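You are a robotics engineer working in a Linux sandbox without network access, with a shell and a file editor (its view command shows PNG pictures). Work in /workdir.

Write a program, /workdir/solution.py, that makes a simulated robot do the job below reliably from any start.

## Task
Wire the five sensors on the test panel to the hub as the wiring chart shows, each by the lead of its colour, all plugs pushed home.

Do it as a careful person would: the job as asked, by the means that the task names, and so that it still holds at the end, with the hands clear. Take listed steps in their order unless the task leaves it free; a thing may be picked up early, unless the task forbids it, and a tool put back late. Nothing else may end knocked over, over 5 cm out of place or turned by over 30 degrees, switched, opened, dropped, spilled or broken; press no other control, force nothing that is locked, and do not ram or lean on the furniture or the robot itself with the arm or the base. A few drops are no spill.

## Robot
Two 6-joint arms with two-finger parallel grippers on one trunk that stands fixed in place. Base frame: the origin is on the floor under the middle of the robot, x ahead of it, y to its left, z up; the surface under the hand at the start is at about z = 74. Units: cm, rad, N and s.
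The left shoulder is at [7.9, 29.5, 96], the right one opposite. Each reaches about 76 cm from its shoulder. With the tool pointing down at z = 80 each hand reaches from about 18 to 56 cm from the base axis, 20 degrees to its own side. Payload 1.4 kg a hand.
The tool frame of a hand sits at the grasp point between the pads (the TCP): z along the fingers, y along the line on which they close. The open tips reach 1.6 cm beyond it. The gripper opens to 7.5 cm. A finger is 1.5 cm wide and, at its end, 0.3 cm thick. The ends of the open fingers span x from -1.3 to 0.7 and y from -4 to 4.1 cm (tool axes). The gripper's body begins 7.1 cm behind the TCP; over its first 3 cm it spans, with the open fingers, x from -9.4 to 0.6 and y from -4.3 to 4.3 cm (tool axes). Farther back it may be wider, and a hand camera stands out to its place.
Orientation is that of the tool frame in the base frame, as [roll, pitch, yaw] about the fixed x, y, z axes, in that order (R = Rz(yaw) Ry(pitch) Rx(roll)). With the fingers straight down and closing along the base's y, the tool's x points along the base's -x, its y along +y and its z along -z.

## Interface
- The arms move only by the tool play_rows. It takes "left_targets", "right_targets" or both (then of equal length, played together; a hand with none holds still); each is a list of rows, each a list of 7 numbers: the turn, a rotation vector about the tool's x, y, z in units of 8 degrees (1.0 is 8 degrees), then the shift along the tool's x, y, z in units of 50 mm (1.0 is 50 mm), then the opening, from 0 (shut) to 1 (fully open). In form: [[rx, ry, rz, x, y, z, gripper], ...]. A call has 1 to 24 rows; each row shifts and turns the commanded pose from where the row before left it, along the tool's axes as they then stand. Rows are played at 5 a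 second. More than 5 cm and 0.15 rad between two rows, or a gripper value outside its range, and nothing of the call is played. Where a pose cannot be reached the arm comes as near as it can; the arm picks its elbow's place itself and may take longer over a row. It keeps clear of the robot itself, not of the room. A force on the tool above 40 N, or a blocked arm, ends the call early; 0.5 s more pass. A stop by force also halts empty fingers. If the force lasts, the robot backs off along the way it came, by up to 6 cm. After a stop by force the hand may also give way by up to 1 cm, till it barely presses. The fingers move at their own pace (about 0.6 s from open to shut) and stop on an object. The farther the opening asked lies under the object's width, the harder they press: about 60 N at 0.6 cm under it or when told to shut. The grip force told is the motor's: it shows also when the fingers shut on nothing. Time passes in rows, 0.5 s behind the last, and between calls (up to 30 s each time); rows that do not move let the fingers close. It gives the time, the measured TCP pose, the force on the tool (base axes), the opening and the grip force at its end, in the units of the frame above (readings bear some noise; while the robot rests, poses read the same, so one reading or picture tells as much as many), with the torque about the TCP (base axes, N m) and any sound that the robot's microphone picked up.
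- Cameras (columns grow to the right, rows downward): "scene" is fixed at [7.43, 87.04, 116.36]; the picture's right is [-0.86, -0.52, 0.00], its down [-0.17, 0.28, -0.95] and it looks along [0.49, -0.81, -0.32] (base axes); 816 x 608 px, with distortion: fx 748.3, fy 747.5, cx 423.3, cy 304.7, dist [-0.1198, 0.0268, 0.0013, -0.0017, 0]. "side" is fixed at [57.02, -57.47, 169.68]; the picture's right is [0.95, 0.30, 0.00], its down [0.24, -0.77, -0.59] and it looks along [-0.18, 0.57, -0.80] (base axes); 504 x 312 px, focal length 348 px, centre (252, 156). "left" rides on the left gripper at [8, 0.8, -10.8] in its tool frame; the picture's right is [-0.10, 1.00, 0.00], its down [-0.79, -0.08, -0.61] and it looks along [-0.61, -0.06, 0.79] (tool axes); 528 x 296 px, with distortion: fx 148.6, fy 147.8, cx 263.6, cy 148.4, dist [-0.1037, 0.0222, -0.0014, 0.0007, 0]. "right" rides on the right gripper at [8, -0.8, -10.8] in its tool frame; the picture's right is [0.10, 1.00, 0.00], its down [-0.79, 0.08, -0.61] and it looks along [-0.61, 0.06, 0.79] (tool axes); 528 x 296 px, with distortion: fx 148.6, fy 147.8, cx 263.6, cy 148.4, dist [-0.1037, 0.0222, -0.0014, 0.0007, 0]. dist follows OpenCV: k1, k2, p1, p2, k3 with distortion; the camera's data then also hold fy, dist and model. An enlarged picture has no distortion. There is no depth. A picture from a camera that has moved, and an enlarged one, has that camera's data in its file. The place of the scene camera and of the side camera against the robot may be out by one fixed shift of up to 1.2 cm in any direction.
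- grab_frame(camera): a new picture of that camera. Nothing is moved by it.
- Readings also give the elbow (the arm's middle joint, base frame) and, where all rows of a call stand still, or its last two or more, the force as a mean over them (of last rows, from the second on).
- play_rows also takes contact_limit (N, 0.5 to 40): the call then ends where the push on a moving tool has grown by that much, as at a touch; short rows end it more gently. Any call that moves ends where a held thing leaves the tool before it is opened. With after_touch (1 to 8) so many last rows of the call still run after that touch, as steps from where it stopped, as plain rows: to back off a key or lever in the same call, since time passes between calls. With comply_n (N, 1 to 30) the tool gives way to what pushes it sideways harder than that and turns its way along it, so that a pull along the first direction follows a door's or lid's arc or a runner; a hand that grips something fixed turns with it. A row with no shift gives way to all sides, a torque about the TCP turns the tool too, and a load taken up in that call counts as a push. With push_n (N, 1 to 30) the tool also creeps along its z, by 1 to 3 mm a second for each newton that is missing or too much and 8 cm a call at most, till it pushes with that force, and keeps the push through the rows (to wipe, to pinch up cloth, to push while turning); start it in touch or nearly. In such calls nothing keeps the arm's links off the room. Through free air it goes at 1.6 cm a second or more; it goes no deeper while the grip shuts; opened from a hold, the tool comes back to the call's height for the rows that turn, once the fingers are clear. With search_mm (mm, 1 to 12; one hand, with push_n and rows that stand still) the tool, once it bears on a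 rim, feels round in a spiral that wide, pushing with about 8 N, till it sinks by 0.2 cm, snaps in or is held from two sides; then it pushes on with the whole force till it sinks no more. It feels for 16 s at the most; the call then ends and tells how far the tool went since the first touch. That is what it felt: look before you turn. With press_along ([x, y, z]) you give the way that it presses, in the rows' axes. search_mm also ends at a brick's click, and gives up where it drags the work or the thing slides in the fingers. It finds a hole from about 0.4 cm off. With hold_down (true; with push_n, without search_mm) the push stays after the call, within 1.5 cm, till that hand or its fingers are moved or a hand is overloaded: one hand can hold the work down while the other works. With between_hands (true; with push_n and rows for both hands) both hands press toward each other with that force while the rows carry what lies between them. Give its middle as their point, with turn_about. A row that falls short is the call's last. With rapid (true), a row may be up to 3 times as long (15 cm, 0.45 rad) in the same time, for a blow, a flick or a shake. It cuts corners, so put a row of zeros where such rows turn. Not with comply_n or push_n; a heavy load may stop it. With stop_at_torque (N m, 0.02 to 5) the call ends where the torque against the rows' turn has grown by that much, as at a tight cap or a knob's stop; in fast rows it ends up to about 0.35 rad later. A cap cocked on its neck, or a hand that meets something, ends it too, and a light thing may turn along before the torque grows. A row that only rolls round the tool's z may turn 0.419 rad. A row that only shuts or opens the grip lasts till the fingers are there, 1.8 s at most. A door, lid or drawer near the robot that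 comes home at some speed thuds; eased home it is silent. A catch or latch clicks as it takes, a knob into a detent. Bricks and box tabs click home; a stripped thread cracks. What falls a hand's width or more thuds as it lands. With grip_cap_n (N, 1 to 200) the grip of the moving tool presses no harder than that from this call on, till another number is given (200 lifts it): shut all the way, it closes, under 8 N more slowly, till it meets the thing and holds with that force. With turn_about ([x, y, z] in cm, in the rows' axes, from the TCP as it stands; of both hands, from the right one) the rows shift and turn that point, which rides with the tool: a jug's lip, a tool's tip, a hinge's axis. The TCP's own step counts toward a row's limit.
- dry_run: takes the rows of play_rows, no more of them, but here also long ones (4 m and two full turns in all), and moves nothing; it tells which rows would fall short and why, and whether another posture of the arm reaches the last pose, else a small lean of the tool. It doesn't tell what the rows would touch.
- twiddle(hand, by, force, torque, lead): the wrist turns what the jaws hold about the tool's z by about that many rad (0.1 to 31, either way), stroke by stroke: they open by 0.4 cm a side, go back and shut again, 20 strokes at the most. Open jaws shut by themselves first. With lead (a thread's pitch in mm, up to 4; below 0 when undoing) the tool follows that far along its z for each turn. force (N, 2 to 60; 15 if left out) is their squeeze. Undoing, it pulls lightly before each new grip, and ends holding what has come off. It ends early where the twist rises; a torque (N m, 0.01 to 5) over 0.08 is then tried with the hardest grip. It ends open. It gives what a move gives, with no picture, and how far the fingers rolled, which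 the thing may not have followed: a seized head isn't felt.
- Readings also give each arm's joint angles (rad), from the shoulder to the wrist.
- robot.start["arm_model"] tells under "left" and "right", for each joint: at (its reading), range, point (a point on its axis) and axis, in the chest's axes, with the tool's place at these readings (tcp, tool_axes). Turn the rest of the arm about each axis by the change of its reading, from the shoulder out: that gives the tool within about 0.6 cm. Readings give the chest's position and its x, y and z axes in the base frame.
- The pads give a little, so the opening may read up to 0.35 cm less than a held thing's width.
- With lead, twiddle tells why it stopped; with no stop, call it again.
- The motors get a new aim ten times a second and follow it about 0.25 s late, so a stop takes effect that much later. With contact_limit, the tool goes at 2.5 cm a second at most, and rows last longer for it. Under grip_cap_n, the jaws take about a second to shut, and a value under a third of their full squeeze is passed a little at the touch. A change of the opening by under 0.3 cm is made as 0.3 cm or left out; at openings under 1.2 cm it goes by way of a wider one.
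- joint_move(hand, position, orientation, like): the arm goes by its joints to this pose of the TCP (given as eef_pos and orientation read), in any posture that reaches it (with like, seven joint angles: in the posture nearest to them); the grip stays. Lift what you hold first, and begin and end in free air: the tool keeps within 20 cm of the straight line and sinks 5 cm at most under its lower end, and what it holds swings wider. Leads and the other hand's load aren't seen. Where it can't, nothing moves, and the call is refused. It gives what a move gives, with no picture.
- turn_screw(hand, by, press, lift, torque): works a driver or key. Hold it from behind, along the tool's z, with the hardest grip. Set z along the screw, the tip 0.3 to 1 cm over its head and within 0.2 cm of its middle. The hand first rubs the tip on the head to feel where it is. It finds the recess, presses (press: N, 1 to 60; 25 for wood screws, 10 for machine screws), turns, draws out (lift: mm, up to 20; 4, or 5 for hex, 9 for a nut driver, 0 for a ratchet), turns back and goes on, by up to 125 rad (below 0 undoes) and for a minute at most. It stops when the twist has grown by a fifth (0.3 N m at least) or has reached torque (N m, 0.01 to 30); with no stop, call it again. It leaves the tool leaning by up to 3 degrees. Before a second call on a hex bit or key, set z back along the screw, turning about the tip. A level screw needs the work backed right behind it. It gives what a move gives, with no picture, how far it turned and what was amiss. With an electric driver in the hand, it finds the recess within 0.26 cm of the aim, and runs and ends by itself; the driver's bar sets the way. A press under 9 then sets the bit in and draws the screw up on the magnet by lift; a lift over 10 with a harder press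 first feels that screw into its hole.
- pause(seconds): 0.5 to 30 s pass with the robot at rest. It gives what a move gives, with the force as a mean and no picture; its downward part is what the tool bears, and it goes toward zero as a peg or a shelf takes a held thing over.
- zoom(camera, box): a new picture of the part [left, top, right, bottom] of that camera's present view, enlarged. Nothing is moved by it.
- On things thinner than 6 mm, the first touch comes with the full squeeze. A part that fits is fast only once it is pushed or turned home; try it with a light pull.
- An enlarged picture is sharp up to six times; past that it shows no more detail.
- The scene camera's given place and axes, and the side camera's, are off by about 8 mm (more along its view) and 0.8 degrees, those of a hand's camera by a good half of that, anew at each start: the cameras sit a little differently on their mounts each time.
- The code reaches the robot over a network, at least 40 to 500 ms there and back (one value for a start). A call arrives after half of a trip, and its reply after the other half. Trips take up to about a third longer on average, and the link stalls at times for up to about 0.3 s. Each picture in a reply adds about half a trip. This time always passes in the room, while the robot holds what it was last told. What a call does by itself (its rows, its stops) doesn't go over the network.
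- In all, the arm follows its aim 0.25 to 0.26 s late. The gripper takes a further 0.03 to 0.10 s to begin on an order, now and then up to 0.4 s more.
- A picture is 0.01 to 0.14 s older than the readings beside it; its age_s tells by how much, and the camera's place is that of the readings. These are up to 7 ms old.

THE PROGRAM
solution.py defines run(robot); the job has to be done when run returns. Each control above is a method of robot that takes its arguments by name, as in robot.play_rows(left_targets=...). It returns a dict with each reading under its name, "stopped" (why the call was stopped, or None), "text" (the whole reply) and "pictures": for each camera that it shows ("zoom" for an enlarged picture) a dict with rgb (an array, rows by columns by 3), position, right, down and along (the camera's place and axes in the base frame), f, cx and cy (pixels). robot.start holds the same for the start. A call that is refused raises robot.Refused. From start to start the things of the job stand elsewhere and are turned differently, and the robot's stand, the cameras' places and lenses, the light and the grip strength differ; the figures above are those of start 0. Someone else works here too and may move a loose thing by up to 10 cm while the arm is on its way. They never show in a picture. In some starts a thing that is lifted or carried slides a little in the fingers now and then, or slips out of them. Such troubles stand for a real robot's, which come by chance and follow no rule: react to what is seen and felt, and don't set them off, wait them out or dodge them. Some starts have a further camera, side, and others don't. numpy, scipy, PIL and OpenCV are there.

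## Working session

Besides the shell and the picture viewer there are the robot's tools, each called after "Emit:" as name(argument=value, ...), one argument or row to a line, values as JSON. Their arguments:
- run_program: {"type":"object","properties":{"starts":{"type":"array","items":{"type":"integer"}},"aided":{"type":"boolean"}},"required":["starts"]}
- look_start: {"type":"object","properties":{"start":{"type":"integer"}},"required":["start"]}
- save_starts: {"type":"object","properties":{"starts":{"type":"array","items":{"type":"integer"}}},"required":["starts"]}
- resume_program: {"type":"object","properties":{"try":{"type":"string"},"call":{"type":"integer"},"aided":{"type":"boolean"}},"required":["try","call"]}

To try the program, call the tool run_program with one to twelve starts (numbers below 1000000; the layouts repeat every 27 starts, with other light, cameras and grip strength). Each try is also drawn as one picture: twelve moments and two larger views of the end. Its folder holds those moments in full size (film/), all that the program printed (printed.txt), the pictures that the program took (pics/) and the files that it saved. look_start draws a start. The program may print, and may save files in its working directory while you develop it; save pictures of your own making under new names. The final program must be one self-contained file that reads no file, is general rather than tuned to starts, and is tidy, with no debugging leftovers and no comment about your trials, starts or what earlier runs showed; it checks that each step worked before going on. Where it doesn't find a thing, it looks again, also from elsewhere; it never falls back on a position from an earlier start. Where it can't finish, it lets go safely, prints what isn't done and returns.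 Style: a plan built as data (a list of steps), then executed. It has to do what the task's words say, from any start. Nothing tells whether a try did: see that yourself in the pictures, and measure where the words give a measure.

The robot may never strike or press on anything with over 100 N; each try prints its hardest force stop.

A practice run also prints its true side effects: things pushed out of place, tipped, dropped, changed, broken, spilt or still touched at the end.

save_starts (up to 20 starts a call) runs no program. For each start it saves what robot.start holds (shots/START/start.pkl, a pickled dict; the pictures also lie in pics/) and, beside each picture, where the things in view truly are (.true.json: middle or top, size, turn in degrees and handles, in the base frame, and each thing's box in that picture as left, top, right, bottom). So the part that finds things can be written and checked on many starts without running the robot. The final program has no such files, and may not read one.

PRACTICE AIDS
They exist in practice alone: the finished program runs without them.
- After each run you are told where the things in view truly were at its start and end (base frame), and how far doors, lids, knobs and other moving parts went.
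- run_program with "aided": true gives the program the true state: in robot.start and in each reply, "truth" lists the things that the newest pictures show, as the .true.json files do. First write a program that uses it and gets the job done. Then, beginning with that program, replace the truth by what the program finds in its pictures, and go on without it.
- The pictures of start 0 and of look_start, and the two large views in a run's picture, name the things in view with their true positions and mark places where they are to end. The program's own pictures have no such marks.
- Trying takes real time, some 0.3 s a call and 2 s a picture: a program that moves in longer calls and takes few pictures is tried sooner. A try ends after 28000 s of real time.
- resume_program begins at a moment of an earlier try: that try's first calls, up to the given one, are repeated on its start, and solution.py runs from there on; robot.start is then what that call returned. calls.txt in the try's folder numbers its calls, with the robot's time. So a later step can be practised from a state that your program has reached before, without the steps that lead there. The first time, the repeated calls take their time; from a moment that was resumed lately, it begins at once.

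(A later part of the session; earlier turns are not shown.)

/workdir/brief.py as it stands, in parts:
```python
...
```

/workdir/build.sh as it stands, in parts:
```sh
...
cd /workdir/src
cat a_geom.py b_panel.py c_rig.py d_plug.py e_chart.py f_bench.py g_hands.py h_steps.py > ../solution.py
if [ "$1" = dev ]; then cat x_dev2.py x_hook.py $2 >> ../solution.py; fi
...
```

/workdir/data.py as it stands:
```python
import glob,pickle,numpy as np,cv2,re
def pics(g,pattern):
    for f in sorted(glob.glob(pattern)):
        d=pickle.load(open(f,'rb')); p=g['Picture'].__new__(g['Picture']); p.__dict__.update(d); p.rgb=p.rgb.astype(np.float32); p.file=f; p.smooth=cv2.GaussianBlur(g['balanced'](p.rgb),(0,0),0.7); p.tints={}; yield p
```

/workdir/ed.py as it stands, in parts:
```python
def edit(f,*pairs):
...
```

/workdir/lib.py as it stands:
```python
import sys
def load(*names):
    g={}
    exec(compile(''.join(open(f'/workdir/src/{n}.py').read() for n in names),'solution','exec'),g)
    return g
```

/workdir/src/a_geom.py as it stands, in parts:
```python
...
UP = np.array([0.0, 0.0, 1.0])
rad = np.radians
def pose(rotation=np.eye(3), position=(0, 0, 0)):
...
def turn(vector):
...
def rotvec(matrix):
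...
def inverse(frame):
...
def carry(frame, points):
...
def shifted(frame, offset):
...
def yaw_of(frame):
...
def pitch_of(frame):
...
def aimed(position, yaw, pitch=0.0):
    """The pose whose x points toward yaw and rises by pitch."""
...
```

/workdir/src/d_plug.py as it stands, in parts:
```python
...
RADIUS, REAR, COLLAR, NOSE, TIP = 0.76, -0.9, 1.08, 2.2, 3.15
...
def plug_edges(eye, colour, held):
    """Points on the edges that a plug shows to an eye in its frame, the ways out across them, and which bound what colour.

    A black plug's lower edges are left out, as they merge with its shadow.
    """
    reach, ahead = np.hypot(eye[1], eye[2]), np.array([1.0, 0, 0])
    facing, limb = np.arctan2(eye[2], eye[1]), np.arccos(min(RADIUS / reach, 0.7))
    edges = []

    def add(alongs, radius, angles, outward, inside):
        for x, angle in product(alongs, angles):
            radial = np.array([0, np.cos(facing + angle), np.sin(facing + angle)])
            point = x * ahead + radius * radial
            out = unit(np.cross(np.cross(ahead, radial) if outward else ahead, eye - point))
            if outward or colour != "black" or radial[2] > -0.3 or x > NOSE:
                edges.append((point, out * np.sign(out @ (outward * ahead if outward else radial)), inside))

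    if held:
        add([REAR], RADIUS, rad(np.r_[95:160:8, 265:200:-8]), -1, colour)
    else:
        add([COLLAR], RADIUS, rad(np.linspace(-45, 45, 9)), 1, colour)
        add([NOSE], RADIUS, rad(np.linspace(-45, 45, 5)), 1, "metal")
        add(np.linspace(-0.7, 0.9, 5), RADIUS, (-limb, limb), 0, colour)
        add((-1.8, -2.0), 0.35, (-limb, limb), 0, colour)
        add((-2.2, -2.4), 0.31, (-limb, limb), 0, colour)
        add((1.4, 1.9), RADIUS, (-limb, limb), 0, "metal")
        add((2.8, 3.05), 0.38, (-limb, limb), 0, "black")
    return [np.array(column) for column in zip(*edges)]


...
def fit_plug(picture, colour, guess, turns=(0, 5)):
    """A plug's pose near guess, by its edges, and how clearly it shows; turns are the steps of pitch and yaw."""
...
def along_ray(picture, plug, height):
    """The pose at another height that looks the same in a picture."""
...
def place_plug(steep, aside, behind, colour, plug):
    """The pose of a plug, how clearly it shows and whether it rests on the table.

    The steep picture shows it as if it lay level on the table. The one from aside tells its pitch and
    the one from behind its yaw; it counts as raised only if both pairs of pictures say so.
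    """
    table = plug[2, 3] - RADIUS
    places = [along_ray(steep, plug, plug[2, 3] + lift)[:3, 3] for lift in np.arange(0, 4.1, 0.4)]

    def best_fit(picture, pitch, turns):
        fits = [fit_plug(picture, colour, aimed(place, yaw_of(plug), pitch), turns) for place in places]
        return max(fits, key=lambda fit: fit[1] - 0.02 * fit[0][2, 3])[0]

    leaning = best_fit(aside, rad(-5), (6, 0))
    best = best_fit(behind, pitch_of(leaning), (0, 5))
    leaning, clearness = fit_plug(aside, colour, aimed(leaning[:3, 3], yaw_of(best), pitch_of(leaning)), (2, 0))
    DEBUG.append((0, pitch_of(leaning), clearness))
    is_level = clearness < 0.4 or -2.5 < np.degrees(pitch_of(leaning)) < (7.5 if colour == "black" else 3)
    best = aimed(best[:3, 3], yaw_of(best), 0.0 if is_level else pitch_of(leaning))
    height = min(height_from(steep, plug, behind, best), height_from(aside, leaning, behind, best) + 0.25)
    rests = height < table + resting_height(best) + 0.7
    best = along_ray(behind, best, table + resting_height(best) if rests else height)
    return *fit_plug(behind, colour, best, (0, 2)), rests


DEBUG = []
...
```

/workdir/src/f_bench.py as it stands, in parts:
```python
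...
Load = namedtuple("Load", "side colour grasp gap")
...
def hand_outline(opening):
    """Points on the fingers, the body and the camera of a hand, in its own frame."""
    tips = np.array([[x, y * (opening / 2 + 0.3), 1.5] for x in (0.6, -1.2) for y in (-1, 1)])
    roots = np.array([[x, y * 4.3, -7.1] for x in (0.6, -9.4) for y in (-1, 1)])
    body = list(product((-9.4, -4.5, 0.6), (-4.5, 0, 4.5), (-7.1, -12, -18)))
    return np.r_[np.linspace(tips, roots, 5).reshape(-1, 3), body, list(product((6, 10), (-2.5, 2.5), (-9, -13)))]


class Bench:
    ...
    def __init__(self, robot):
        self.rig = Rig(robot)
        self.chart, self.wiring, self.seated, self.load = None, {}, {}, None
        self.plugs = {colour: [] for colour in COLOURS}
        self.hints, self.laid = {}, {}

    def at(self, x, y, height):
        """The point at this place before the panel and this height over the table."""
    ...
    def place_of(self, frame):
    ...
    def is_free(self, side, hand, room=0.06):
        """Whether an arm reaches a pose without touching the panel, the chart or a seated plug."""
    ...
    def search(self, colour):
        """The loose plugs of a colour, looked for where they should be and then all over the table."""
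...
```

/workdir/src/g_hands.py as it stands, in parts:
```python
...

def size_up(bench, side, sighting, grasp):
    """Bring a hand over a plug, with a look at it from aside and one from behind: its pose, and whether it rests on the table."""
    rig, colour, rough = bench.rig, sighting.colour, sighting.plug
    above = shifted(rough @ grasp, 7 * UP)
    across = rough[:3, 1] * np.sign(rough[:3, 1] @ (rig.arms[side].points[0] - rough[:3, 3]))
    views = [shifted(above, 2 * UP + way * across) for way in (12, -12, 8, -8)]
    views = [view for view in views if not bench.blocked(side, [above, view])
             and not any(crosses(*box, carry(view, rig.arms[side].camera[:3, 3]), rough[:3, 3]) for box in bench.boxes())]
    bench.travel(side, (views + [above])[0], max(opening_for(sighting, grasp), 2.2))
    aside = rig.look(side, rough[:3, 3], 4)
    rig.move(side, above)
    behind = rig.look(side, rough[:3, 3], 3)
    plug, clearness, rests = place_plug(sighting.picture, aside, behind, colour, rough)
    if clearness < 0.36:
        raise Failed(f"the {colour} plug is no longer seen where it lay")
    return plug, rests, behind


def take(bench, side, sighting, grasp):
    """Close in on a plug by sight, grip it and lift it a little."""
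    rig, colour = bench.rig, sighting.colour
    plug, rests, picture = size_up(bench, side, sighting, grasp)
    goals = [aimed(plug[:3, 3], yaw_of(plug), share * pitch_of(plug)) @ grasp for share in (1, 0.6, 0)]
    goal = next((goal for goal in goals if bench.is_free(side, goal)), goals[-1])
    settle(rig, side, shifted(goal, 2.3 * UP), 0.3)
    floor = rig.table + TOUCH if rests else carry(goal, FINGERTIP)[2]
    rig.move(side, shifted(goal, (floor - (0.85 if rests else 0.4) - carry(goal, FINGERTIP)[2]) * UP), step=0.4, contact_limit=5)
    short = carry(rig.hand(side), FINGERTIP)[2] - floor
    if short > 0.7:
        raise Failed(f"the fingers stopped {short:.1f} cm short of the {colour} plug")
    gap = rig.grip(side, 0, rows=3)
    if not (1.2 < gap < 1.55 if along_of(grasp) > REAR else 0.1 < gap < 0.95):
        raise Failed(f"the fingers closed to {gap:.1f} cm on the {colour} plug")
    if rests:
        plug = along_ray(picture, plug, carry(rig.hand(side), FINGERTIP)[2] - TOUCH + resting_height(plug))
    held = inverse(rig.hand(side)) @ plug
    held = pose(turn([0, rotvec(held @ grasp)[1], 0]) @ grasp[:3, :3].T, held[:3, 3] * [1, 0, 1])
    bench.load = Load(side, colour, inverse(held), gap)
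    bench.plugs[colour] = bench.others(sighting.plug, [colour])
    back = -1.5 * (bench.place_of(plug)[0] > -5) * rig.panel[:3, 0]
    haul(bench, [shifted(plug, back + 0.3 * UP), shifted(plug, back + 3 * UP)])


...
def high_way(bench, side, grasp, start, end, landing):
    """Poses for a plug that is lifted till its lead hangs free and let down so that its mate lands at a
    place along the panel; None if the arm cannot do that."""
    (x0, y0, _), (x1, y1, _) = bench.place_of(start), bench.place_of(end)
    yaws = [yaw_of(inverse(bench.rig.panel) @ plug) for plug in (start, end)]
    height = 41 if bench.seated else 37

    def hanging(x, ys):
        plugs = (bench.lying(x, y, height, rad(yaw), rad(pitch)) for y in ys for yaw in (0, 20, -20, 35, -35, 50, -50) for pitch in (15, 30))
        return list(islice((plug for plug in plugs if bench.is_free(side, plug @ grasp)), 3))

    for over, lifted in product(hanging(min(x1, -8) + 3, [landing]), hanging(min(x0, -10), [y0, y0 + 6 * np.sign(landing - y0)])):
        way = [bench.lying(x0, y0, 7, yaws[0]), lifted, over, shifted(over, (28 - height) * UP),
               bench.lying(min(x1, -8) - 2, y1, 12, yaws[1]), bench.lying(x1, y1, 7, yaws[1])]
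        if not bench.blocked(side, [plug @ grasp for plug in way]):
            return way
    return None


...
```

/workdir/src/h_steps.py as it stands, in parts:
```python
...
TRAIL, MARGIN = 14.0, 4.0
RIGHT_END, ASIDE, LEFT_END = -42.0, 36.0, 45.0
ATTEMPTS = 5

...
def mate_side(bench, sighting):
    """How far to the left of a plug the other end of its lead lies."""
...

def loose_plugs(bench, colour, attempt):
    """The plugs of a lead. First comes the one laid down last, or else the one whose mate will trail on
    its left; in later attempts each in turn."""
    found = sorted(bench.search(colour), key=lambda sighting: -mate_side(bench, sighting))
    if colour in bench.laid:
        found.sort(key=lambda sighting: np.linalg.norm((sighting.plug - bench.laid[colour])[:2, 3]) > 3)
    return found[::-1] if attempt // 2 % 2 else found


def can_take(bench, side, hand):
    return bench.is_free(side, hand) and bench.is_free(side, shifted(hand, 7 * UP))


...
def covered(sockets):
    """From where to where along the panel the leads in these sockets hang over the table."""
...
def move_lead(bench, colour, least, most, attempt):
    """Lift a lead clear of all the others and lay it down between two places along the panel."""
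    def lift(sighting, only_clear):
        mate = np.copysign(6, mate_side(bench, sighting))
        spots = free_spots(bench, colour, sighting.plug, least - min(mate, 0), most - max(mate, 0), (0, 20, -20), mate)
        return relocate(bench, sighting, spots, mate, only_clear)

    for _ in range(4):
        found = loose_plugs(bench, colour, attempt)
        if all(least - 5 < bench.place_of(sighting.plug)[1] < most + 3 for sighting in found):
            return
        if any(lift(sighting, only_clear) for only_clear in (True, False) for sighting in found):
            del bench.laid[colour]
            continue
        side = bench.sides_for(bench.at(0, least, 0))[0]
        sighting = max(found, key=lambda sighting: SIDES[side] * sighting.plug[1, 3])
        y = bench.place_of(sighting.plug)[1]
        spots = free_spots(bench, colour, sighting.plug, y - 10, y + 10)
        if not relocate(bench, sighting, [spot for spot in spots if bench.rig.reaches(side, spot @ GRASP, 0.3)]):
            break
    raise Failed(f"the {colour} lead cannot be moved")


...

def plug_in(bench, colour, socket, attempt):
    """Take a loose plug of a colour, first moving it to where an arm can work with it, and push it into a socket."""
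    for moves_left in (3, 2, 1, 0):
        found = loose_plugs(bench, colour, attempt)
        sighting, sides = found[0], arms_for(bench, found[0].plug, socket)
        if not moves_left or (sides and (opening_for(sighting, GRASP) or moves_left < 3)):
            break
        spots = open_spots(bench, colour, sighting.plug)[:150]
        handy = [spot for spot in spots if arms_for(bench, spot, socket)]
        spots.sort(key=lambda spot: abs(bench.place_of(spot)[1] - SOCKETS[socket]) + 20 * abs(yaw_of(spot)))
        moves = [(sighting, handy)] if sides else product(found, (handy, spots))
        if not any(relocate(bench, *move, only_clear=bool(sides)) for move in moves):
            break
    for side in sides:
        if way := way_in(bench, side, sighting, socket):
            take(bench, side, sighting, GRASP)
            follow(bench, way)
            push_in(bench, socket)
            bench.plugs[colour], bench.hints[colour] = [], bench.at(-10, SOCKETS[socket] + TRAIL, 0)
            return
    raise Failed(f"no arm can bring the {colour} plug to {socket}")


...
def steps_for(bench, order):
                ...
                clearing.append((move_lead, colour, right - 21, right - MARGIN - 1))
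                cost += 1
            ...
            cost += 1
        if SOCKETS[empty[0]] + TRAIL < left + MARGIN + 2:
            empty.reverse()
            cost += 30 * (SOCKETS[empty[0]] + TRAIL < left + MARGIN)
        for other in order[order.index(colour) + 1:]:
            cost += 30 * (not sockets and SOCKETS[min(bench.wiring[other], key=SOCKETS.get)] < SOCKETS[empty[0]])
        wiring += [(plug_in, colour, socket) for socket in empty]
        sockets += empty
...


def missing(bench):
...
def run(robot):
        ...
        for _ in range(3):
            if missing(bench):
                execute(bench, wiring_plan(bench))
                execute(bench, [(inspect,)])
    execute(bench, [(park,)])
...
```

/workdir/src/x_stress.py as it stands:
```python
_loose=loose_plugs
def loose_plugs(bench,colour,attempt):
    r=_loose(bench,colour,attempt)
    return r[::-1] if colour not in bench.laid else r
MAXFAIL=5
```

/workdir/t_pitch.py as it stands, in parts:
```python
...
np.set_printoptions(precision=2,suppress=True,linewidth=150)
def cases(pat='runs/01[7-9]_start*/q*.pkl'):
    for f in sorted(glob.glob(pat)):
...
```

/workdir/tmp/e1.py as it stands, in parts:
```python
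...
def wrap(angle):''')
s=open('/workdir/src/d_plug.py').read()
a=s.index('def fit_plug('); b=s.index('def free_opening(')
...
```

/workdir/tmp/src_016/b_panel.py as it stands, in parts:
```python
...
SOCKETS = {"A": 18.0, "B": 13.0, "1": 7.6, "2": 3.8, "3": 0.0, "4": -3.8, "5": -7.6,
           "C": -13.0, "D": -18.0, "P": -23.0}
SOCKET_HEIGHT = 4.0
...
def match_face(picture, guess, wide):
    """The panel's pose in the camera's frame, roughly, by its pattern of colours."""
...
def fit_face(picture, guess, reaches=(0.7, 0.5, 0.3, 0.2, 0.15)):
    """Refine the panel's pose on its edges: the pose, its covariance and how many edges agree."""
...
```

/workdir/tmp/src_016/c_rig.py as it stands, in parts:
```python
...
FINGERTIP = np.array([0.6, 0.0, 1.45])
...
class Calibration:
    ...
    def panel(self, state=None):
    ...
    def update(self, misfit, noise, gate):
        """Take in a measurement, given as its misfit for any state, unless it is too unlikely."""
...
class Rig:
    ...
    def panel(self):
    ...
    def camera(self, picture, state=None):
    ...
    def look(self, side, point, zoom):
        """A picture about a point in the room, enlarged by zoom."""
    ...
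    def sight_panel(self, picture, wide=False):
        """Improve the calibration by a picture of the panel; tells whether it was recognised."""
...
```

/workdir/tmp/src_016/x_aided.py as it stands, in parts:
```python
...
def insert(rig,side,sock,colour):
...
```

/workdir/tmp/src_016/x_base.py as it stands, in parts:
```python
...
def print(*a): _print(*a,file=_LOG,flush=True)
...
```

```bash
cd /workdir; cat > t_c6.py <<'E'
from lib import load
import sys
g=load('a_geom','b_panel','c_rig','d_plug'); globals().update(g)
from data import *
np.set_printoptions(precision=2,suppress=True,linewidth=150)
run=sys.argv[1]; TP=pose(position=[float(sys.argv[2]),float(sys.argv[3]),78])
for p in pics(g,f'runs/{run}/p0[0-3]*.pkl'):
    if 'calibrate' in p.file or 'size_up' in p.file:
        s=''
        if 'calib' in p.file:
            exp=inverse(p.frame)@p.panel
            seen,noise,sup=fit_face(p,match_face(p,exp,True)); true=TP@inverse(seen); e=true@inverse(p.frame)
            r=p.reading@inverse(p.reading)  
            s=f'sup {sup} cam true-believed {true[:3,3]-p.frame[:3,3]} rot {np.degrees(rotvec(e))} sd {np.degrees(np.sqrt(np.diag(noise)[:3]))}'
        print(p.file[-18:-4],p.side[0],'panel',p.panel[:3,3],'cam',p.frame[:3,3],'ang',p.angles,s)
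E
python3 t_c6.py 018_start6 48.9 -7.5; grep -n "NO SIGHT\|FAILED\|== cal" runs/018_start6/out.txt | head
```

```text
p004_calibrate l panel [52.  0. 78.] cam [24.67 14.74 93.49] ang [ 0.66 -0.09  2.32  0.15  1.78  0.22] sup 227 cam true-believed [-0.85 -0.61  0.24] rot [-3.77 -4.02 -1.09] sd [0.07 0.48 0.12]
p005_calibrate l panel [51.54 -6.97 78.22] cam [26.09 -6.7  86.7 ] ang [1.   0.66 1.61 0.46 2.2  0.81] sup 283 cam true-believed [-1.96  0.69 -0.87] rot [ 0.18  1.07 -1.81] sd [0.03 0.45 0.06]
p006_calibrate l panel [50.56 -7.74 78.08] cam [29.98 19.03 87.45] ang [ 0.47  0.23  2.28  0.06  1.51 -0.1 ] sup 169 cam true-believed [-1.76  0.4  -0.35] rot [-0.08 -0.96 -0.28] sd [0.07 0.56 0.16]
p007_calibrate l panel [50.54 -7.97 78.22] cam [26.3   2.89 87.4 ] ang [0.8  0.44 1.94 0.44 2.11 0.87] sup 260 cam true-believed [-1.69  0.31 -0.61] rot [-0.54  0.06  0.44] sd [0.04 0.34 0.06]
p011_calibrate r panel [50.6  -8.24 78.44] cam [ 23.94 -15.07  94.41] ang [ 0.67 -0.08  2.29  0.19  1.79  0.23] sup 288 cam true-believed [-0.1   0.11 -0.44] rot [-0.31  1.31 -4.05] sd [0.05 0.37 0.07]
p012_calibrate r panel [49.78 -8.81 78.38] cam [23.13 -9.57 87.48] ang [0.82 0.15 2.32 0.02 2.06 0.56] sup 292 cam true-believed [-0.52  0.58 -0.17] rot [-0.23  0.03  1.62] sd [0.03 0.46 0.05]
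p013_calibrate r panel [49.44 -9.18 78.41] cam [ 27.29 -36.78  87.91] ang [-0.06  0.01  2.48  0.07  1.11 -0.65] sup 195 cam true-believed [ 0.6   1.21 -0.27] rot [0.74 0.45 1.96] sd [0.06 0.56 0.11]
p014_calibrate r panel [49.19 -9.44 78.34] cam [ 23.85 -19.41  87.82] ang [0.45 0.04 2.47 0.02 1.87 0.41] sup 294 cam true-believed [ 0.31  0.97 -0.24] rot [ 0.22 -0.06  2.42] sd [0.03 0.4  0.06]
6/p034_size_up l panel [49.11 -9.49 78.32] cam [32.19  7.01 88.68] ang [0.64 0.48 1.86 0.26 1.84 0.33] 
6/p035_size_up l panel [49.11 -9.49 78.32] cam [29.4  -4.58 85.46] ang [0.87 0.77 1.52 0.39 1.97 0.54] 
6/p039_size_up l panel [49.11 -9.49 78.32] cam [32.94  7.14 88.31] ang [0.63 0.51 1.83 0.27 1.82 0.31] 
1:== calibrate left 0 call 0 real 0
11:== calibrate right 0 call 16 real 33
47:!! FAILED the fingers stopped 0.9 cm short of the yellow plug
61:!! FAILED the fingers stopped 0.9 cm short of the yellow plug
74:!! FAILED the fingers stopped 1.2 cm short of the yellow plug
87:!! FAILED the fingers stopped 1.2 cm short of the yellow plug
100:!! FAILED the fingers stopped 0.9 cm short of the yellow plug
```

```bash
cd /workdir; for s in 0 1 7 22 4; do python3 brief.py 017_start$s "== plug_in orange 5" "== plug_in green" | grep -o "hang [^h]*\|orange B 0 |saw [0-9]* [^|]*" | tr '\n' ' '; echo; done; cat > tmp/e2.py <<'E'
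import sys; sys.path.insert(0,'/workdir')
from ed import edit
s=open('/workdir/src/d_plug.py').read()
a=s.index('    table = plug[2, 3] - RADIUS\n'); b=s.index('    DEBUG.append')
s=s[:a]+'''    table, heights = plug[2, 3] - RADIUS, plug[2, 3] + np.arange(-0.8, 4.1, 0.4)

    def best_fit(picture, guesses, turns):
        fits = [fit_plug(picture, colour, guess, turns) for guess in guesses]
        return max(fits, key=lambda fit: fit[1] - 0.02 * np.linalg.norm((fit[0] - plug)[:3, 3]))[0]

    best = best_fit(behind, [along_ray(steep, shifted(plug, y * plug[:3, 1]), z) for z in heights[::2] for y in (-1, 0, 1)], (0, 5))
    leaning = best_fit(aside, [aimed(along_ray(behind, best, z)[:3, 3], yaw_of(best), rad(-5)) for z in heights], (6, 0))
    best, _ = fit_plug(behind, colour, aimed(best[:3, 3], yaw_of(best), pitch_of(leaning)), (0, 3))
    leaning, clearness = fit_plug(aside, colour, aimed(leaning[:3, 3], yaw_of(best), pitch_of(leaning)), (2, 0))
'''+s[b:]
open('/workdir/src/d_plug.py','w').write(s)
edit('d_plug.py','''add((2.8, 3.05), 0.38''','''add((2.8, 3.05) if abs(eye[0]) < reach else (), 0.38''')
edit('f_bench.py','np.linspace(tips, roots, 5)','np.linspace(tips, roots, 8)','self.hints, self.laid = {}, {}','self.hints, self.laid, self.misses = {}, {}, []')
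edit('g_hands.py','''    behind = rig.look(side, rough[:3, 3], 3)
''','''    if rig.sight_panel(rig.look(side, bench.at(0, np.clip(bench.place_of(rough)[1], -12, 8), SOCKET_HEIGHT), 2)):
        aside.frame = rig.camera(aside)
    behind = rig.look(side, rough[:3, 3], 3)
''','''    plug, rests, picture = size_up(bench, side, sighting, grasp)
''','''    bench.misses.append(sighting.plug @ grasp)
    plug, rests, picture = size_up(bench, side, sighting, grasp)
''','if short > 0.7:','if short > 0.9:',
'''    bench.load = Load(side, colour, inverse(held), gap)
''','''    bench.load = Load(side, colour, inverse(held), gap)
    bench.misses.pop()
''','''def size_up(''','''def has_missed(bench, hand):
    """Whether the fingers have already failed to get a plug from about this pose."""
    finger = [FINGERTIP, [0, 0, -4]]
    return any(np.linalg.norm(carry(hand, finger) - carry(miss, finger), axis=1).sum() < 2 for miss in bench.misses)


def size_up(''',
'''hanging(min(x1, -8) + 3, [landing])''','''hanging(-10 if bench.seated else x1 + 3, [landing])''')
edit('h_steps.py','''def loose_plugs(bench, colour, attempt):
    """The plugs of a lead. First comes the one laid down last, or else the one whose mate will trail on
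    its left; in later attempts each in turn."""
    found = sorted(bench.search(colour), key=lambda sighting: -mate_side(bench, sighting))''',
'''def loose_plugs(bench, colour, attempt, trail=1):
    """The plugs of a lead. First comes the one laid down last, or else the one whose mate will trail on
    its left (trail 1) or its right (-1); in later attempts each in turn."""
    found = sorted(bench.search(colour), key=lambda sighting: -trail * mate_side(bench, sighting))''',
'''    return bench.is_free(side, hand) and bench.is_free(side, shifted(hand, 7 * UP))''',
'''    return not has_missed(bench, hand) and bench.is_free(side, hand) and bench.is_free(side, shifted(hand, 7 * UP))''',
'def plug_in(bench, colour, socket, attempt):','def plug_in(bench, colour, socket, trail, attempt):',
'''        found = loose_plugs(bench, colour, attempt)
        sighting, sides''','''        found = loose_plugs(bench, colour, attempt, trail)
        sighting, sides''','SOCKETS[socket] + TRAIL, 0)','SOCKETS[socket] + trail * TRAIL, 0)',
'''        if SOCKETS[empty[0]] + TRAIL < left + MARGIN + 2:
''','''        trail = -1 if not sockets and places and max(places) < SOCKETS[empty[0]] + 6.5 else 1
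        if trail < 0 or SOCKETS[empty[0]] + TRAIL < left + MARGIN + 2:
''','(plug_in, colour, socket) for','(plug_in, colour, socket, trail) for',
'''        for other in order[order.index(colour) + 1:]:
            cost += 30 * (not sockets and SOCKETS[min(bench.wiring[other], key=SOCKETS.get)] < SOCKETS[empty[0]])
''','''        cost += 30 * (not sockets and covered(empty)[0] > covered(sum(bench.wiring.values(), ()))[0])
''','ATTEMPTS = 5','ATTEMPTS = 6',
'''            if missing(bench):
''','''            if missing(bench):
                bench.misses.clear()
''')
edit('x_stress.py','attempt):\n    r=_loose(bench,colour,attempt)','*a):\n    r=_loose(bench,colour,*a)','MAXFAIL=5','MAXFAIL=9')
E
python3 tmp/e2.py; ./build.sh dev; python3 t_plan2.py | cut -d' ' -f4- | sort | uniq -c; sed -i "s/'runs\/01\[7-9\]_start\*\/q\*.pkl'/'runs\/0*_start*\/q*.pkl'/" t_pitch.py; cat > t_pitch3.py <<'E'
from t_pitch import *
R=collections.defaultdict(list); t0=time.time()
for f,(s,a,b),c,P,T in cases(*sys.argv[1:]):
    Q,cl,rests=place_plug(s,a,b,c,P); p0,p1,ca=g['DEBUG'][-1]
    R[c].append((np.degrees(p1)-(T['tilt']-90),ca,T['tilt'],cl))
    if cl<.45 or not rests or abs(R[c][-1][0])>3 or T['tilt']<87: print(f[5:],c,'cl %.2f ca %.2f pitch %.0f'%(cl,ca,np.degrees(p1)),rests,T['tilt']-90,T['centre'][2],(inverse(P)@Q)[:3,3])
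for c,r in R.items(): r=np.array(r); print(c,len(r),'sd %.1f'%np.sqrt((r[:,0]**2).mean()),r[:,1].min().round(2),r[:,3].min().round(2))
print(time.time()-t0)
E
python3 t_pitch3.py
```

```text
hang ([-5.0,11.0,41.0],35) [([-14.4,8.9,5.2],114.0),([-5.1,12.3,37.7],-56.0)]  orange B 0 |saw 110 [([-14.2,7.0],66)]  
hang ([-5.0,11.0,41.0],0) [([-12.4,10.8,5.0],84.0),([-4.2,10.8,38.0],-89.0)]  orange B 0 |saw 101 [([-12.9,6.8],60)]  
hang ([-5.0,11.0,41.0],-1) [([-14.2,12.3,4.8],83.0),([-5.9,11.9,37.6],-89.0)]  orange B 0 |saw 81 [([-11.7,8.3],61)]  
hang ([-5.0,11.0,41.0],0) [([-10.9,10.5,5.4],81.0),([-4.7,11.4,37.1],-89.0)]  orange B 0 |saw 94 [([-12.4,7.4],59)]  
hang ([-5.0,11.0,41.0],2) [([-8.8,11.7,5.1],79.0),([-3.9,9.9,38.1],-90.0)]  orange B 0 |saw 88 [([-13.0,10.7],73)]  
1605 ../solution.py
      3 ora>-44..-28 yel>36..51 blaP bla4 pur3 purD ora5 oraB gre1 greC yelA yel2
      1 pur>4..20 gre>21..37 yel>36..51 blaP bla4 pur3 purD ora5 oraB gre1 greC yelA yel2
      7 yel>36..51 bla4 blaP pur3 purD ora5 oraB gre1 greC yelA yel2
     16 yel>36..51 blaP bla4 pur3 purD ora5 oraB gre1 greC yelA yel2
017_start0/q069.pkl black cl 0.51 ca 0.84 pitch 3 True 0 74.7 [ 0.18 -0.2   0.  ]
017_start1/q067.pkl black cl 0.52 ca 0.80 pitch 3 True 0 74.7 [0.12 0.04 0.  ]
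017_start6/q037.pkl yellow cl 0.65 ca 0.71 pitch 0 False 0 74.7 [ 0.81 -0.14  0.77]
017_start6/q082.pkl black cl 0.58 ca 0.82 pitch 3 True 0 74.7 [0.25 0.08 0.  ]
017_start7/q042.pkl black cl 0.48 ca 0.64 pitch 6 True 0 74.7 [ 0.06 -0.16  0.  ]
017_start7/q054.pkl black cl 0.50 ca 0.82 pitch 4 True 0 74.7 [ 0.25 -0.12  0.  ]
018_start0/q057.pkl black cl 0.56 ca 0.73 pitch 4 True 0 74.8 [-0.07 -0.24  0.  ]
018_start0/q064.pkl black cl 0.39 ca 0.70 pitch -6 True -7 74.9 [-0.19  0.06  0.21]
018_start0/q090.pkl purple cl 0.50 ca 0.57 pitch -22 True -23 75.2 [ 0.05 -0.24  0.59]
018_start0/q094.pkl purple cl 0.44 ca 0.73 pitch -18 True -18 75.1 [ 0.06 -0.41  0.39]
018_start0/q098.pkl purple cl 0.44 ca 0.60 pitch -18 True -19 75.1 [ 0.24 -0.53  0.36]
018_start0/q102.pkl purple cl 0.42 ca 0.69 pitch -18 True -19 75.1 [ 0.31 -0.47  0.3 ]
018_start0/q106.pkl purple cl 0.47 ca 0.59 pitch -20 True -20 75.1 [ 0.18 -0.51  0.49]
018_start12/q061.pkl black cl 0.52 ca 0.73 pitch -3 True -4 74.8 [-0.23 -0.1   0.15]
018_start12/q065.pkl black cl 0.51 ca 0.72 pitch -3 True -4 74.8 [-0.06  0.13  0.12]
018_start12/q069.pkl black cl 0.56 ca 0.75 pitch -4 True -4 74.8 [-0.15  0.14  0.16]
018_start12/q073.pkl black cl 0.56 ca 0.74 pitch -4 True -4 74.8 [-0.16  0.2   0.16]
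018_start17/q092.pkl purple cl 0.68 ca 0.76 pitch -11 True -11 75.0 [-0.21  0.41  0.49]
018_start17/q117.pkl orange cl 0.36 ca 0.71 pitch -3 True 0 74.7 [-0.26  0.18  0.08]
018_start6/q045.pkl yellow cl 0.44 ca 0.71 pitch 1 True 0 74.7 [ 2.19 -0.23  0.  ]
018_start6/q050.pkl yellow cl 0.64 ca 0.72 pitch 1 False 0 74.7 [ 0.98 -0.19  0.75]
yellow 27 sd 0.7 0.68 0.44
black 38 sd 2.0 0.64 0.39
purple 21 sd 0.8 0.57 0.42
orange 17 sd 1.0 0.7 0.36
green 8 sd 1.2 0.68 0.63
29.428539991378784
```

```bash
cd /workdir; ls; cat build.sh; wc -l src/*; ls runs | tail -30
```

```text
__pycache__
brief.py
build.sh
data.py
ed.py
fitmodel.py
lib.py
mont.py
out.txt
pics
plotlay.py
runs
shots
show.py
solution.py
src
start0
t_black.py
t_c6.py
t_cal.py
t_chart.py
t_find.py
t_free.py
t_held.py
t_k.py
t_lay.py
t_lay2.py
t_lined.py
t_panel.py
t_pitch.py
t_pitch2.py
t_pitch3.py
t_plan.py
t_plan2.py
t_plan3.py
t_plan4.py
t_pre.py
t_reach.py
t_reach2.py
t_tilt.py
t_tips.py
t_z.py
tmp
#!/bin/bash
cd /workdir/src
cat a_geom.py b_panel.py c_rig.py d_plug.py e_chart.py f_bench.py g_hands.py h_steps.py > ../solution.py
if [ "$1" = dev ]; then cat x_dev2.py x_hook.py $2 >> ../solution.py; fi
python3 -m py_compile ../solution.py && wc -l ../solution.py
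  155 src/a_geom.py
  124 src/b_panel.py
  276 src/c_rig.py
  213 src/d_plug.py
   63 src/e_chart.py
  183 src/f_bench.py
  171 src/g_hands.py
  309 src/h_steps.py
   74 src/x_aided.py
   59 src/x_base.py
   48 src/x_dev.py
   36 src/x_dev2.py
   25 src/x_exp1.py
    9 src/x_exp2.py
   17 src/x_exp3.py
   27 src/x_exp4.py
   75 src/x_hook.py
    5 src/x_stress.py
 1869 total
014_start12
014_start19
014_start2
014_start22
014_start26
014_start30
014_start4
014_start5
014_start7
014_start9
015_start1
015_start2
016_start0
016_start16
016_start22
016_start3
016_start5
016_start7
017_start0
017_start1
017_start22
017_start4
017_start6
017_start7
018_start0
018_start12
018_start17
018_start25
018_start6
018_start9
```

```bash
cd /workdir; cat src/h_steps.py
```

```text
GRASPS = [grasp_of(rad(tilt), along, rad(yaw)) for along in (0, 1.6, -3, -6)
          for tilt, yaw in ((38, 0), (25, 0), (15, 0), (15, 180), (38, -22), (38, 22), (25, -22), (25, 22))]
TRAIL, MARGIN = 14.0, 4.0
RIGHT_END, ASIDE, LEFT_END = -42.0, 36.0, 45.0
ATTEMPTS = 6


def calibrate(bench, side, attempt):
    """Find where a hand truly is, by its own fingertips and by several views of the panel."""
    rig, sign = bench.rig, SIDES[side]
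    rig.move(side, stance([34 - 2 * attempt, (34 + 3 * attempt) * sign, rig.table + 16], 0, rad(-10)))
    if not rig.find_fingertips(side) and attempt < 2:
        raise Failed(f"the {side} camera does not show its fingertips clearly")
    bench.travel(side, stance([36 - attempt, (10 - 8 * (attempt % 3)) * sign, rig.table + 18], rad(-20 * sign), rad(45)), 1.5)
    if not rig.sight_panel(rig.look(side, rig.panel[:3, 3], 2), wide=True):
        raise Failed(f"the {side} camera does not find the panel")
    sighted = 0
    for x, y, height, yaw, tilt in ((-13, 0, 11, 0, 45), (-11, 20, 10, -35, 38), (-12, 12, 10, 10, 38)):
        rig.move(side, stance(bench.at(x, y * sign, height), rad(yaw * sign), rad(tilt)))
        sighted += rig.sight_panel(rig.look(side, rig.panel[:3, 3], 2))
    if sighted < 2:
        raise Failed(f"the {side} camera's views of the panel do not agree")


def read_chart(bench, attempt):
    rig, side = bench.rig, list(SIDES)[attempt % 2]
    sign, shift = SIDES[side], attempt // 2
    bench.travel(side, stance(bench.at(-9 - 2 * shift, (7 - 5 * shift) * sign - 2.5, 27 + 2 * shift), rad(-12 * sign), rad(60)), FULL_OPENING)
    wide = rig.look(side, bench.at(18, -2.5, 12), 1.5)
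    white = wide.smooth.min(2) > 0.8 * np.percentile(wide.smooth.min(2), 98)
    parts = ndimage.label(white)[0]
    middle = np.argwhere(parts == np.bincount(parts[white]).argmax()).mean(0)[::-1]
    for zoom in (2.6, 1.9):
        picture = rig.look(side, carry(wide.frame, 40 * wide.rays(middle)), zoom)
        chart, colours = find_chart(picture) or (None, None)
        columns = [read_column(picture, chart, signs) for signs in COLUMNS] if colours else [None]
        if all(columns):
            bench.chart, bench.wiring = chart, dict(zip(colours, zip(*columns)))
            return
    raise Failed("the wiring chart cannot be read")


def find_leads(bench, attempt):
    found = {colour: [] for colour in COLOURS}
    for x, y in STATIONS:
        wanted = [colour for colour in COLOURS if len(found[colour]) < 2]
        picture = bench.look_down(bench.at(x - 3 * attempt, y, 0)) if wanted else None
        for colour in wanted if picture else []:
            bench.note(found[colour], bench.sightings(picture, colour))
        if all(found.values()) and (x, y) in STATIONS[4:]:
            break
    for colour in COLOURS:
        if not found[colour]:
            raise Failed(f"the {colour} lead is not to be seen")
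        bench.remember(colour, found[colour])


def mate_side(bench, sighting):
    """How far to the left of a plug the other end of its lead lies."""
    return sum(carry(inverse(sighting.plug), mate[:3, 3])[1] for mate in bench.others(sighting.plug, [sighting.colour]))


def loose_plugs(bench, colour, attempt, trail=1):
    """The plugs of a lead. First comes the one laid down last, or else the one whose mate will trail on
    its left (trail 1) or its right (-1); in later attempts each in turn."""
    found = sorted(bench.search(colour), key=lambda sighting: -trail * mate_side(bench, sighting))
    if colour in bench.laid:
        found.sort(key=lambda sighting: np.linalg.norm((sighting.plug - bench.laid[colour])[:2, 3]) > 3)
    return found[::-1] if attempt // 2 % 2 else found


def can_take(bench, side, hand):
    return not has_missed(bench, hand) and bench.is_free(side, hand) and bench.is_free(side, shifted(hand, 7 * UP))


def arms_for(bench, plug, socket):
    """The arms that can take a plug where it lies and push it into a socket; one that is not cramped first."""
    seat = bench.seat(socket) @ GRASP
    sides = [side for side in bench.sides_for(plug[:3, 3] + seat[:3, 3])
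             if bench.rig.reaches(side, seat, 0.1) and can_take(bench, side, plug @ GRASP)]
    return sorted(sides, key=lambda side: not all(bench.rig.reaches(side, hand, 0.25) for hand in (seat, plug @ GRASP)))


def covered(sockets):
    """From where to where along the panel the leads in these sockets hang over the table."""
    places = [SOCKETS[socket] for socket in sockets]
    return (min(places), max(places)) if places else (-np.inf, -np.inf)


def is_beyond(bench, colour, plug):
    """Whether a loose lead lies to the right of the wired ones, so that it has to be lifted over them."""
    return bench.loose_ends(colour) == 2 and bench.place_of(plug)[1] < covered(bench.seated)[0]


def free_spots(bench, colour, start, least, most, yaws=(0, 35, -35, 70, -70), mate=0.0):
    """Poses for a plug on the table between two places along the panel; near and uncrowded ones first."""
    others = [carry(plug, [[x, 0, 0] for x in (3, -2, -7, -12)]) for plug in bench.others(start)]
    tethers = [bench.seat(socket)[:3, 3] for socket in bench.seated if bench.seated[socket] == colour]

    def cost(spot):
        lead = carry(spot, [[3, 0, 0], [-3, 0, 0], [-10, mate / 2, 0], [0, mate, 0]])
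        room = min([np.linalg.norm(points[:, None] - lead, axis=2).min() for points in others] + [np.inf])
        strain = sum(max(0, np.linalg.norm(spot[:3, 3] - tether) - 19) for tether in tethers)
        return np.linalg.norm(spot[:3, 3] - start[:3, 3]) + 40 * ramp(room, 7, 1) + 12 * abs(yaw_of(spot)) + 10 * strain

    return sorted((bench.lying(x, y, yaw=rad(yaw)) for x in (-8, -11, -14) for y in np.arange(least, most, 2.5) for yaw in yaws), key=cost)


def open_spots(bench, colour, start):
    right, left = covered(bench.seated)
    if is_beyond(bench, colour, start):
        return free_spots(bench, colour, start, RIGHT_END, right - MARGIN)
    return free_spots(bench, colour, start, max(left + MARGIN + 1, RIGHT_END), LEFT_END)


def relocate(bench, sighting, spots, mate=None, only_clear=False):
    """Move a plug to the first of these spots that some arm and some grasp allow; grasps clear of other leads first.

    With mate, its whole lead is lifted, and the other end is to land that far to the left.
    """
    plug, clear = sighting.plug, [grasp for grasp in GRASPS if opening_for(sighting, grasp)]
    others = [] if only_clear else [grasp for grasp in GRASPS if not opening_for(sighting, grasp)]
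    for grasp, side in product(clear + others, bench.sides_for(plug[:3, 3])):
        if not can_take(bench, side, plug @ grasp):
            continue
        for spot in islice((spot for spot in spots if can_take(bench, side, spot @ grasp)), 8):
            way = low_way(bench, plug, spot) if mate is None else high_way(bench, side, grasp, plug, spot, bench.place_of(spot)[1] + mate)
            if way and not bench.blocked(side, [step @ grasp for step in way]):
                take(bench, side, sighting, grasp)
                follow(bench, way)
                put_down(bench, spot)
                return True
    return False


def move_lead(bench, colour, least, most, attempt):
    """Lift a lead clear of all the others and lay it down between two places along the panel."""
    def lift(sighting, only_clear):
        mate = np.copysign(6, mate_side(bench, sighting))
        spots = free_spots(bench, colour, sighting.plug, least - min(mate, 0), most - max(mate, 0), (0, 20, -20), mate)
        return relocate(bench, sighting, spots, mate, only_clear)

    for _ in range(4):
        found = loose_plugs(bench, colour, attempt)
        if all(least - 5 < bench.place_of(sighting.plug)[1] < most + 3 for sighting in found):
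            return
        if any(lift(sighting, only_clear) for only_clear in (True, False) for sighting in found):
            del bench.laid[colour]
            continue
        side = bench.sides_for(bench.at(0, least, 0))[0]
        sighting = max(found, key=lambda sighting: SIDES[side] * sighting.plug[1, 3])
        y = bench.place_of(sighting.plug)[1]
        spots = free_spots(bench, colour, sighting.plug, y - 10, y + 10)
        if not relocate(bench, sighting, [spot for spot in spots if bench.rig.reaches(side, spot @ GRASP, 0.3)]):
            break
    raise Failed(f"the {colour} lead cannot be moved")


def way_in(bench, side, sighting, socket):
    mouth = bench.seat(socket, 4)
    if not is_beyond(bench, sighting.colour, sighting.plug):
        return low_way(bench, sighting.plug, mouth)
    ways = (high_way(bench, side, GRASP, sighting.plug, mouth, covered([socket, *bench.seated])[1] + room) for room in (11, 9, 7, 4, 0))
    return next(filter(None, ways), None)


def plug_in(bench, colour, socket, trail, attempt):
    """Take a loose plug of a colour, first moving it to where an arm can work with it, and push it into a socket."""
    for moves_left in (3, 2, 1, 0):
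        found = loose_plugs(bench, colour, attempt, trail)
        sighting, sides = found[0], arms_for(bench, found[0].plug, socket)
        if not moves_left or (sides and (opening_for(sighting, GRASP) or moves_left < 3)):
            break
        spots = open_spots(bench, colour, sighting.plug)[:150]
        handy = [spot for spot in spots if arms_for(bench, spot, socket)]
        spots.sort(key=lambda spot: abs(bench.place_of(spot)[1] - SOCKETS[socket]) + 20 * abs(yaw_of(spot)))
        moves = [(sighting, handy)] if sides else product(found, (handy, spots))
        if not any(relocate(bench, *move, only_clear=bool(sides)) for move in moves):
            break
    for side in sides:
        if way := way_in(bench, side, sighting, socket):
            take(bench, side, sighting, GRASP)
            follow(bench, way)
            push_in(bench, socket)
            bench.plugs[colour], bench.hints[colour] = [], bench.at(-10, SOCKETS[socket] + trail * TRAIL, 0)
            return
    raise Failed(f"no arm can bring the {colour} plug to {socket}")


def inspect(bench, attempt):
    """Look at each socket, and forget the plugs that are no longer home."""
    rig, unsure = bench.rig, dict(bench.seated)
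    for tilt, yaw in ((15, 0), (0, 25), (0, -25), (30, 0)):
        waiting = list(unsure)
        while waiting:
            y = max(SOCKETS[socket] for socket in waiting) - 4
            goal = stance(bench.at(-5, y, OVER_ALL), rad(yaw), rad(tilt))
            group = [socket for socket in waiting if abs(SOCKETS[socket] - y) < 7]
            waiting = [socket for socket in waiting if socket not in group]
            for side in [side for side in bench.sides_for(goal[:3, 3]) if bench.is_free(side, goal)][:1]:
                bench.travel(side, goal, FULL_OPENING)
                picture = rig.look(side, bench.at(-1, y, SOCKET_HEIGHT), 3)
                rig.sight_panel(picture)
                for socket in group:
                    depth = bench.depth_in(picture, socket, unsure[socket])
                    if depth is not None and depth < 0.35:
                        del unsure[socket]
    for socket, colour in unsure.items():
        del bench.seated[socket]
        bench.hints[colour] = bench.at(-8, SOCKETS[socket], 0)


def park(bench, attempt):
    bench.travel("left", bench.parking("left"))


def lay_down(bench):
    """Lay what a hand still holds on an open spot."""
    if bench.load:
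        side, colour, grasp, _ = bench.load
        here = bench.rig.hand(side) @ inverse(grasp)
        spots = open_spots(bench, colour, here)
        spot = next((spot for spot in spots if can_take(bench, side, spot @ grasp)), bench.lying(-10, bench.place_of(here)[1]))
        haul(bench, low_way(bench, here, spot))
        put_down(bench, spot)


def clear_hands(bench):
    bench.load = None
    for side in SIDES:
        if bench.rig.opening[side] == 0 or bench.place_of(bench.rig.hand(side))[2] < 8:
            let_go(bench, side, max(bench.rig.opening[side], bench.rig.gap(side) + 0.8, 2.4))


def steps_for(bench, order):
    """The steps that wire the leads in this order, from right to left, and what they cost in moves.

    A wired lead hangs over the table, so each next lead, and the plug that trails while the first
    is put in, has to lie to the left of those.
    """
    clearing, wiring, cost, sockets = [], [], 0.0, list(bench.seated)
    for colour in order:
        right, left = covered(sockets)
        empty = sorted(set(bench.wiring[colour]) - set(bench.seated), key=SOCKETS.get)
        places = [bench.place_of(plug)[1] for plug in bench.plugs[colour]]
        if len(empty) == 2 and places and np.mean(places) < right + 2:
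            cost += 1 + (left - right) / 6
            if max(places) > right - 2:
                clearing.append((move_lead, colour, right - 21, right - MARGIN - 1))
                cost += 1
        elif len(empty) == 2 and places and min(places) < left - MARGIN:
            clearing.append((move_lead, colour, ASIDE, LEFT_END + 6))
            cost += 5 + 10 * sum(step[2] == ASIDE for step in clearing[:-1])
        elif len(empty) == 2 and places and min(places) < left + MARGIN - 1:
            clearing.append((move_lead, colour, left + MARGIN + 4, left + MARGIN + 20))
            cost += 1
        trail = -1 if not sockets and places and max(places) < SOCKETS[empty[0]] + 6.5 else 1
        if trail < 0 or SOCKETS[empty[0]] + TRAIL < left + MARGIN + 2:
            empty.reverse()
            cost += 30 * (SOCKETS[empty[0]] + TRAIL < left + MARGIN)
        cost += 30 * (not sockets and covered(empty)[0] > covered(sum(bench.wiring.values(), ()))[0])
        wiring += [(plug_in, colour, socket, trail) for socket in empty]
        sockets += empty
    return cost, clearing + wiring


def missing(bench):
    return [(colour, socket) for colour, sockets in bench.wiring.items() for socket in sockets if socket not in bench.seated]


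def wiring_plan(bench):
    orders = permutations(dict(missing(bench)))
    return min((steps_for(bench, order) for order in orders), key=lambda plan: plan[0])[1]


def execute(bench, plan):
    """Do the steps of a plan in turn, each again if it fails; tells whether all of them worked."""
    troubles = (Failed, bench.rig.robot.Refused)
    for action, *arguments in plan:
        for attempt in range(ATTEMPTS):
            try:
                action(bench, *arguments, attempt)
                break
            except troubles as trouble:
                print(action.__name__, *arguments, "-", trouble)
                with suppress(*troubles):
                    lay_down(bench)
                with suppress(*troubles):
                    clear_hands(bench)
        else:
            return False
    return True


def run(robot):
    bench = Bench(robot)
    if execute(bench, [(calibrate, "left"), (calibrate, "right"), (read_chart,), (find_leads,)]):
        for _ in range(3):
            if missing(bench):
                bench.misses.clear()
                execute(bench, wiring_plan(bench))
                execute(bench, [(inspect,)])
    execute(bench, [(park,)])
    if not bench.wiring:
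        print("Not done: nothing is wired.")
    for colour, socket in missing(bench):
        print(f"Not done: the {colour} lead is not plugged into {socket}.")
```

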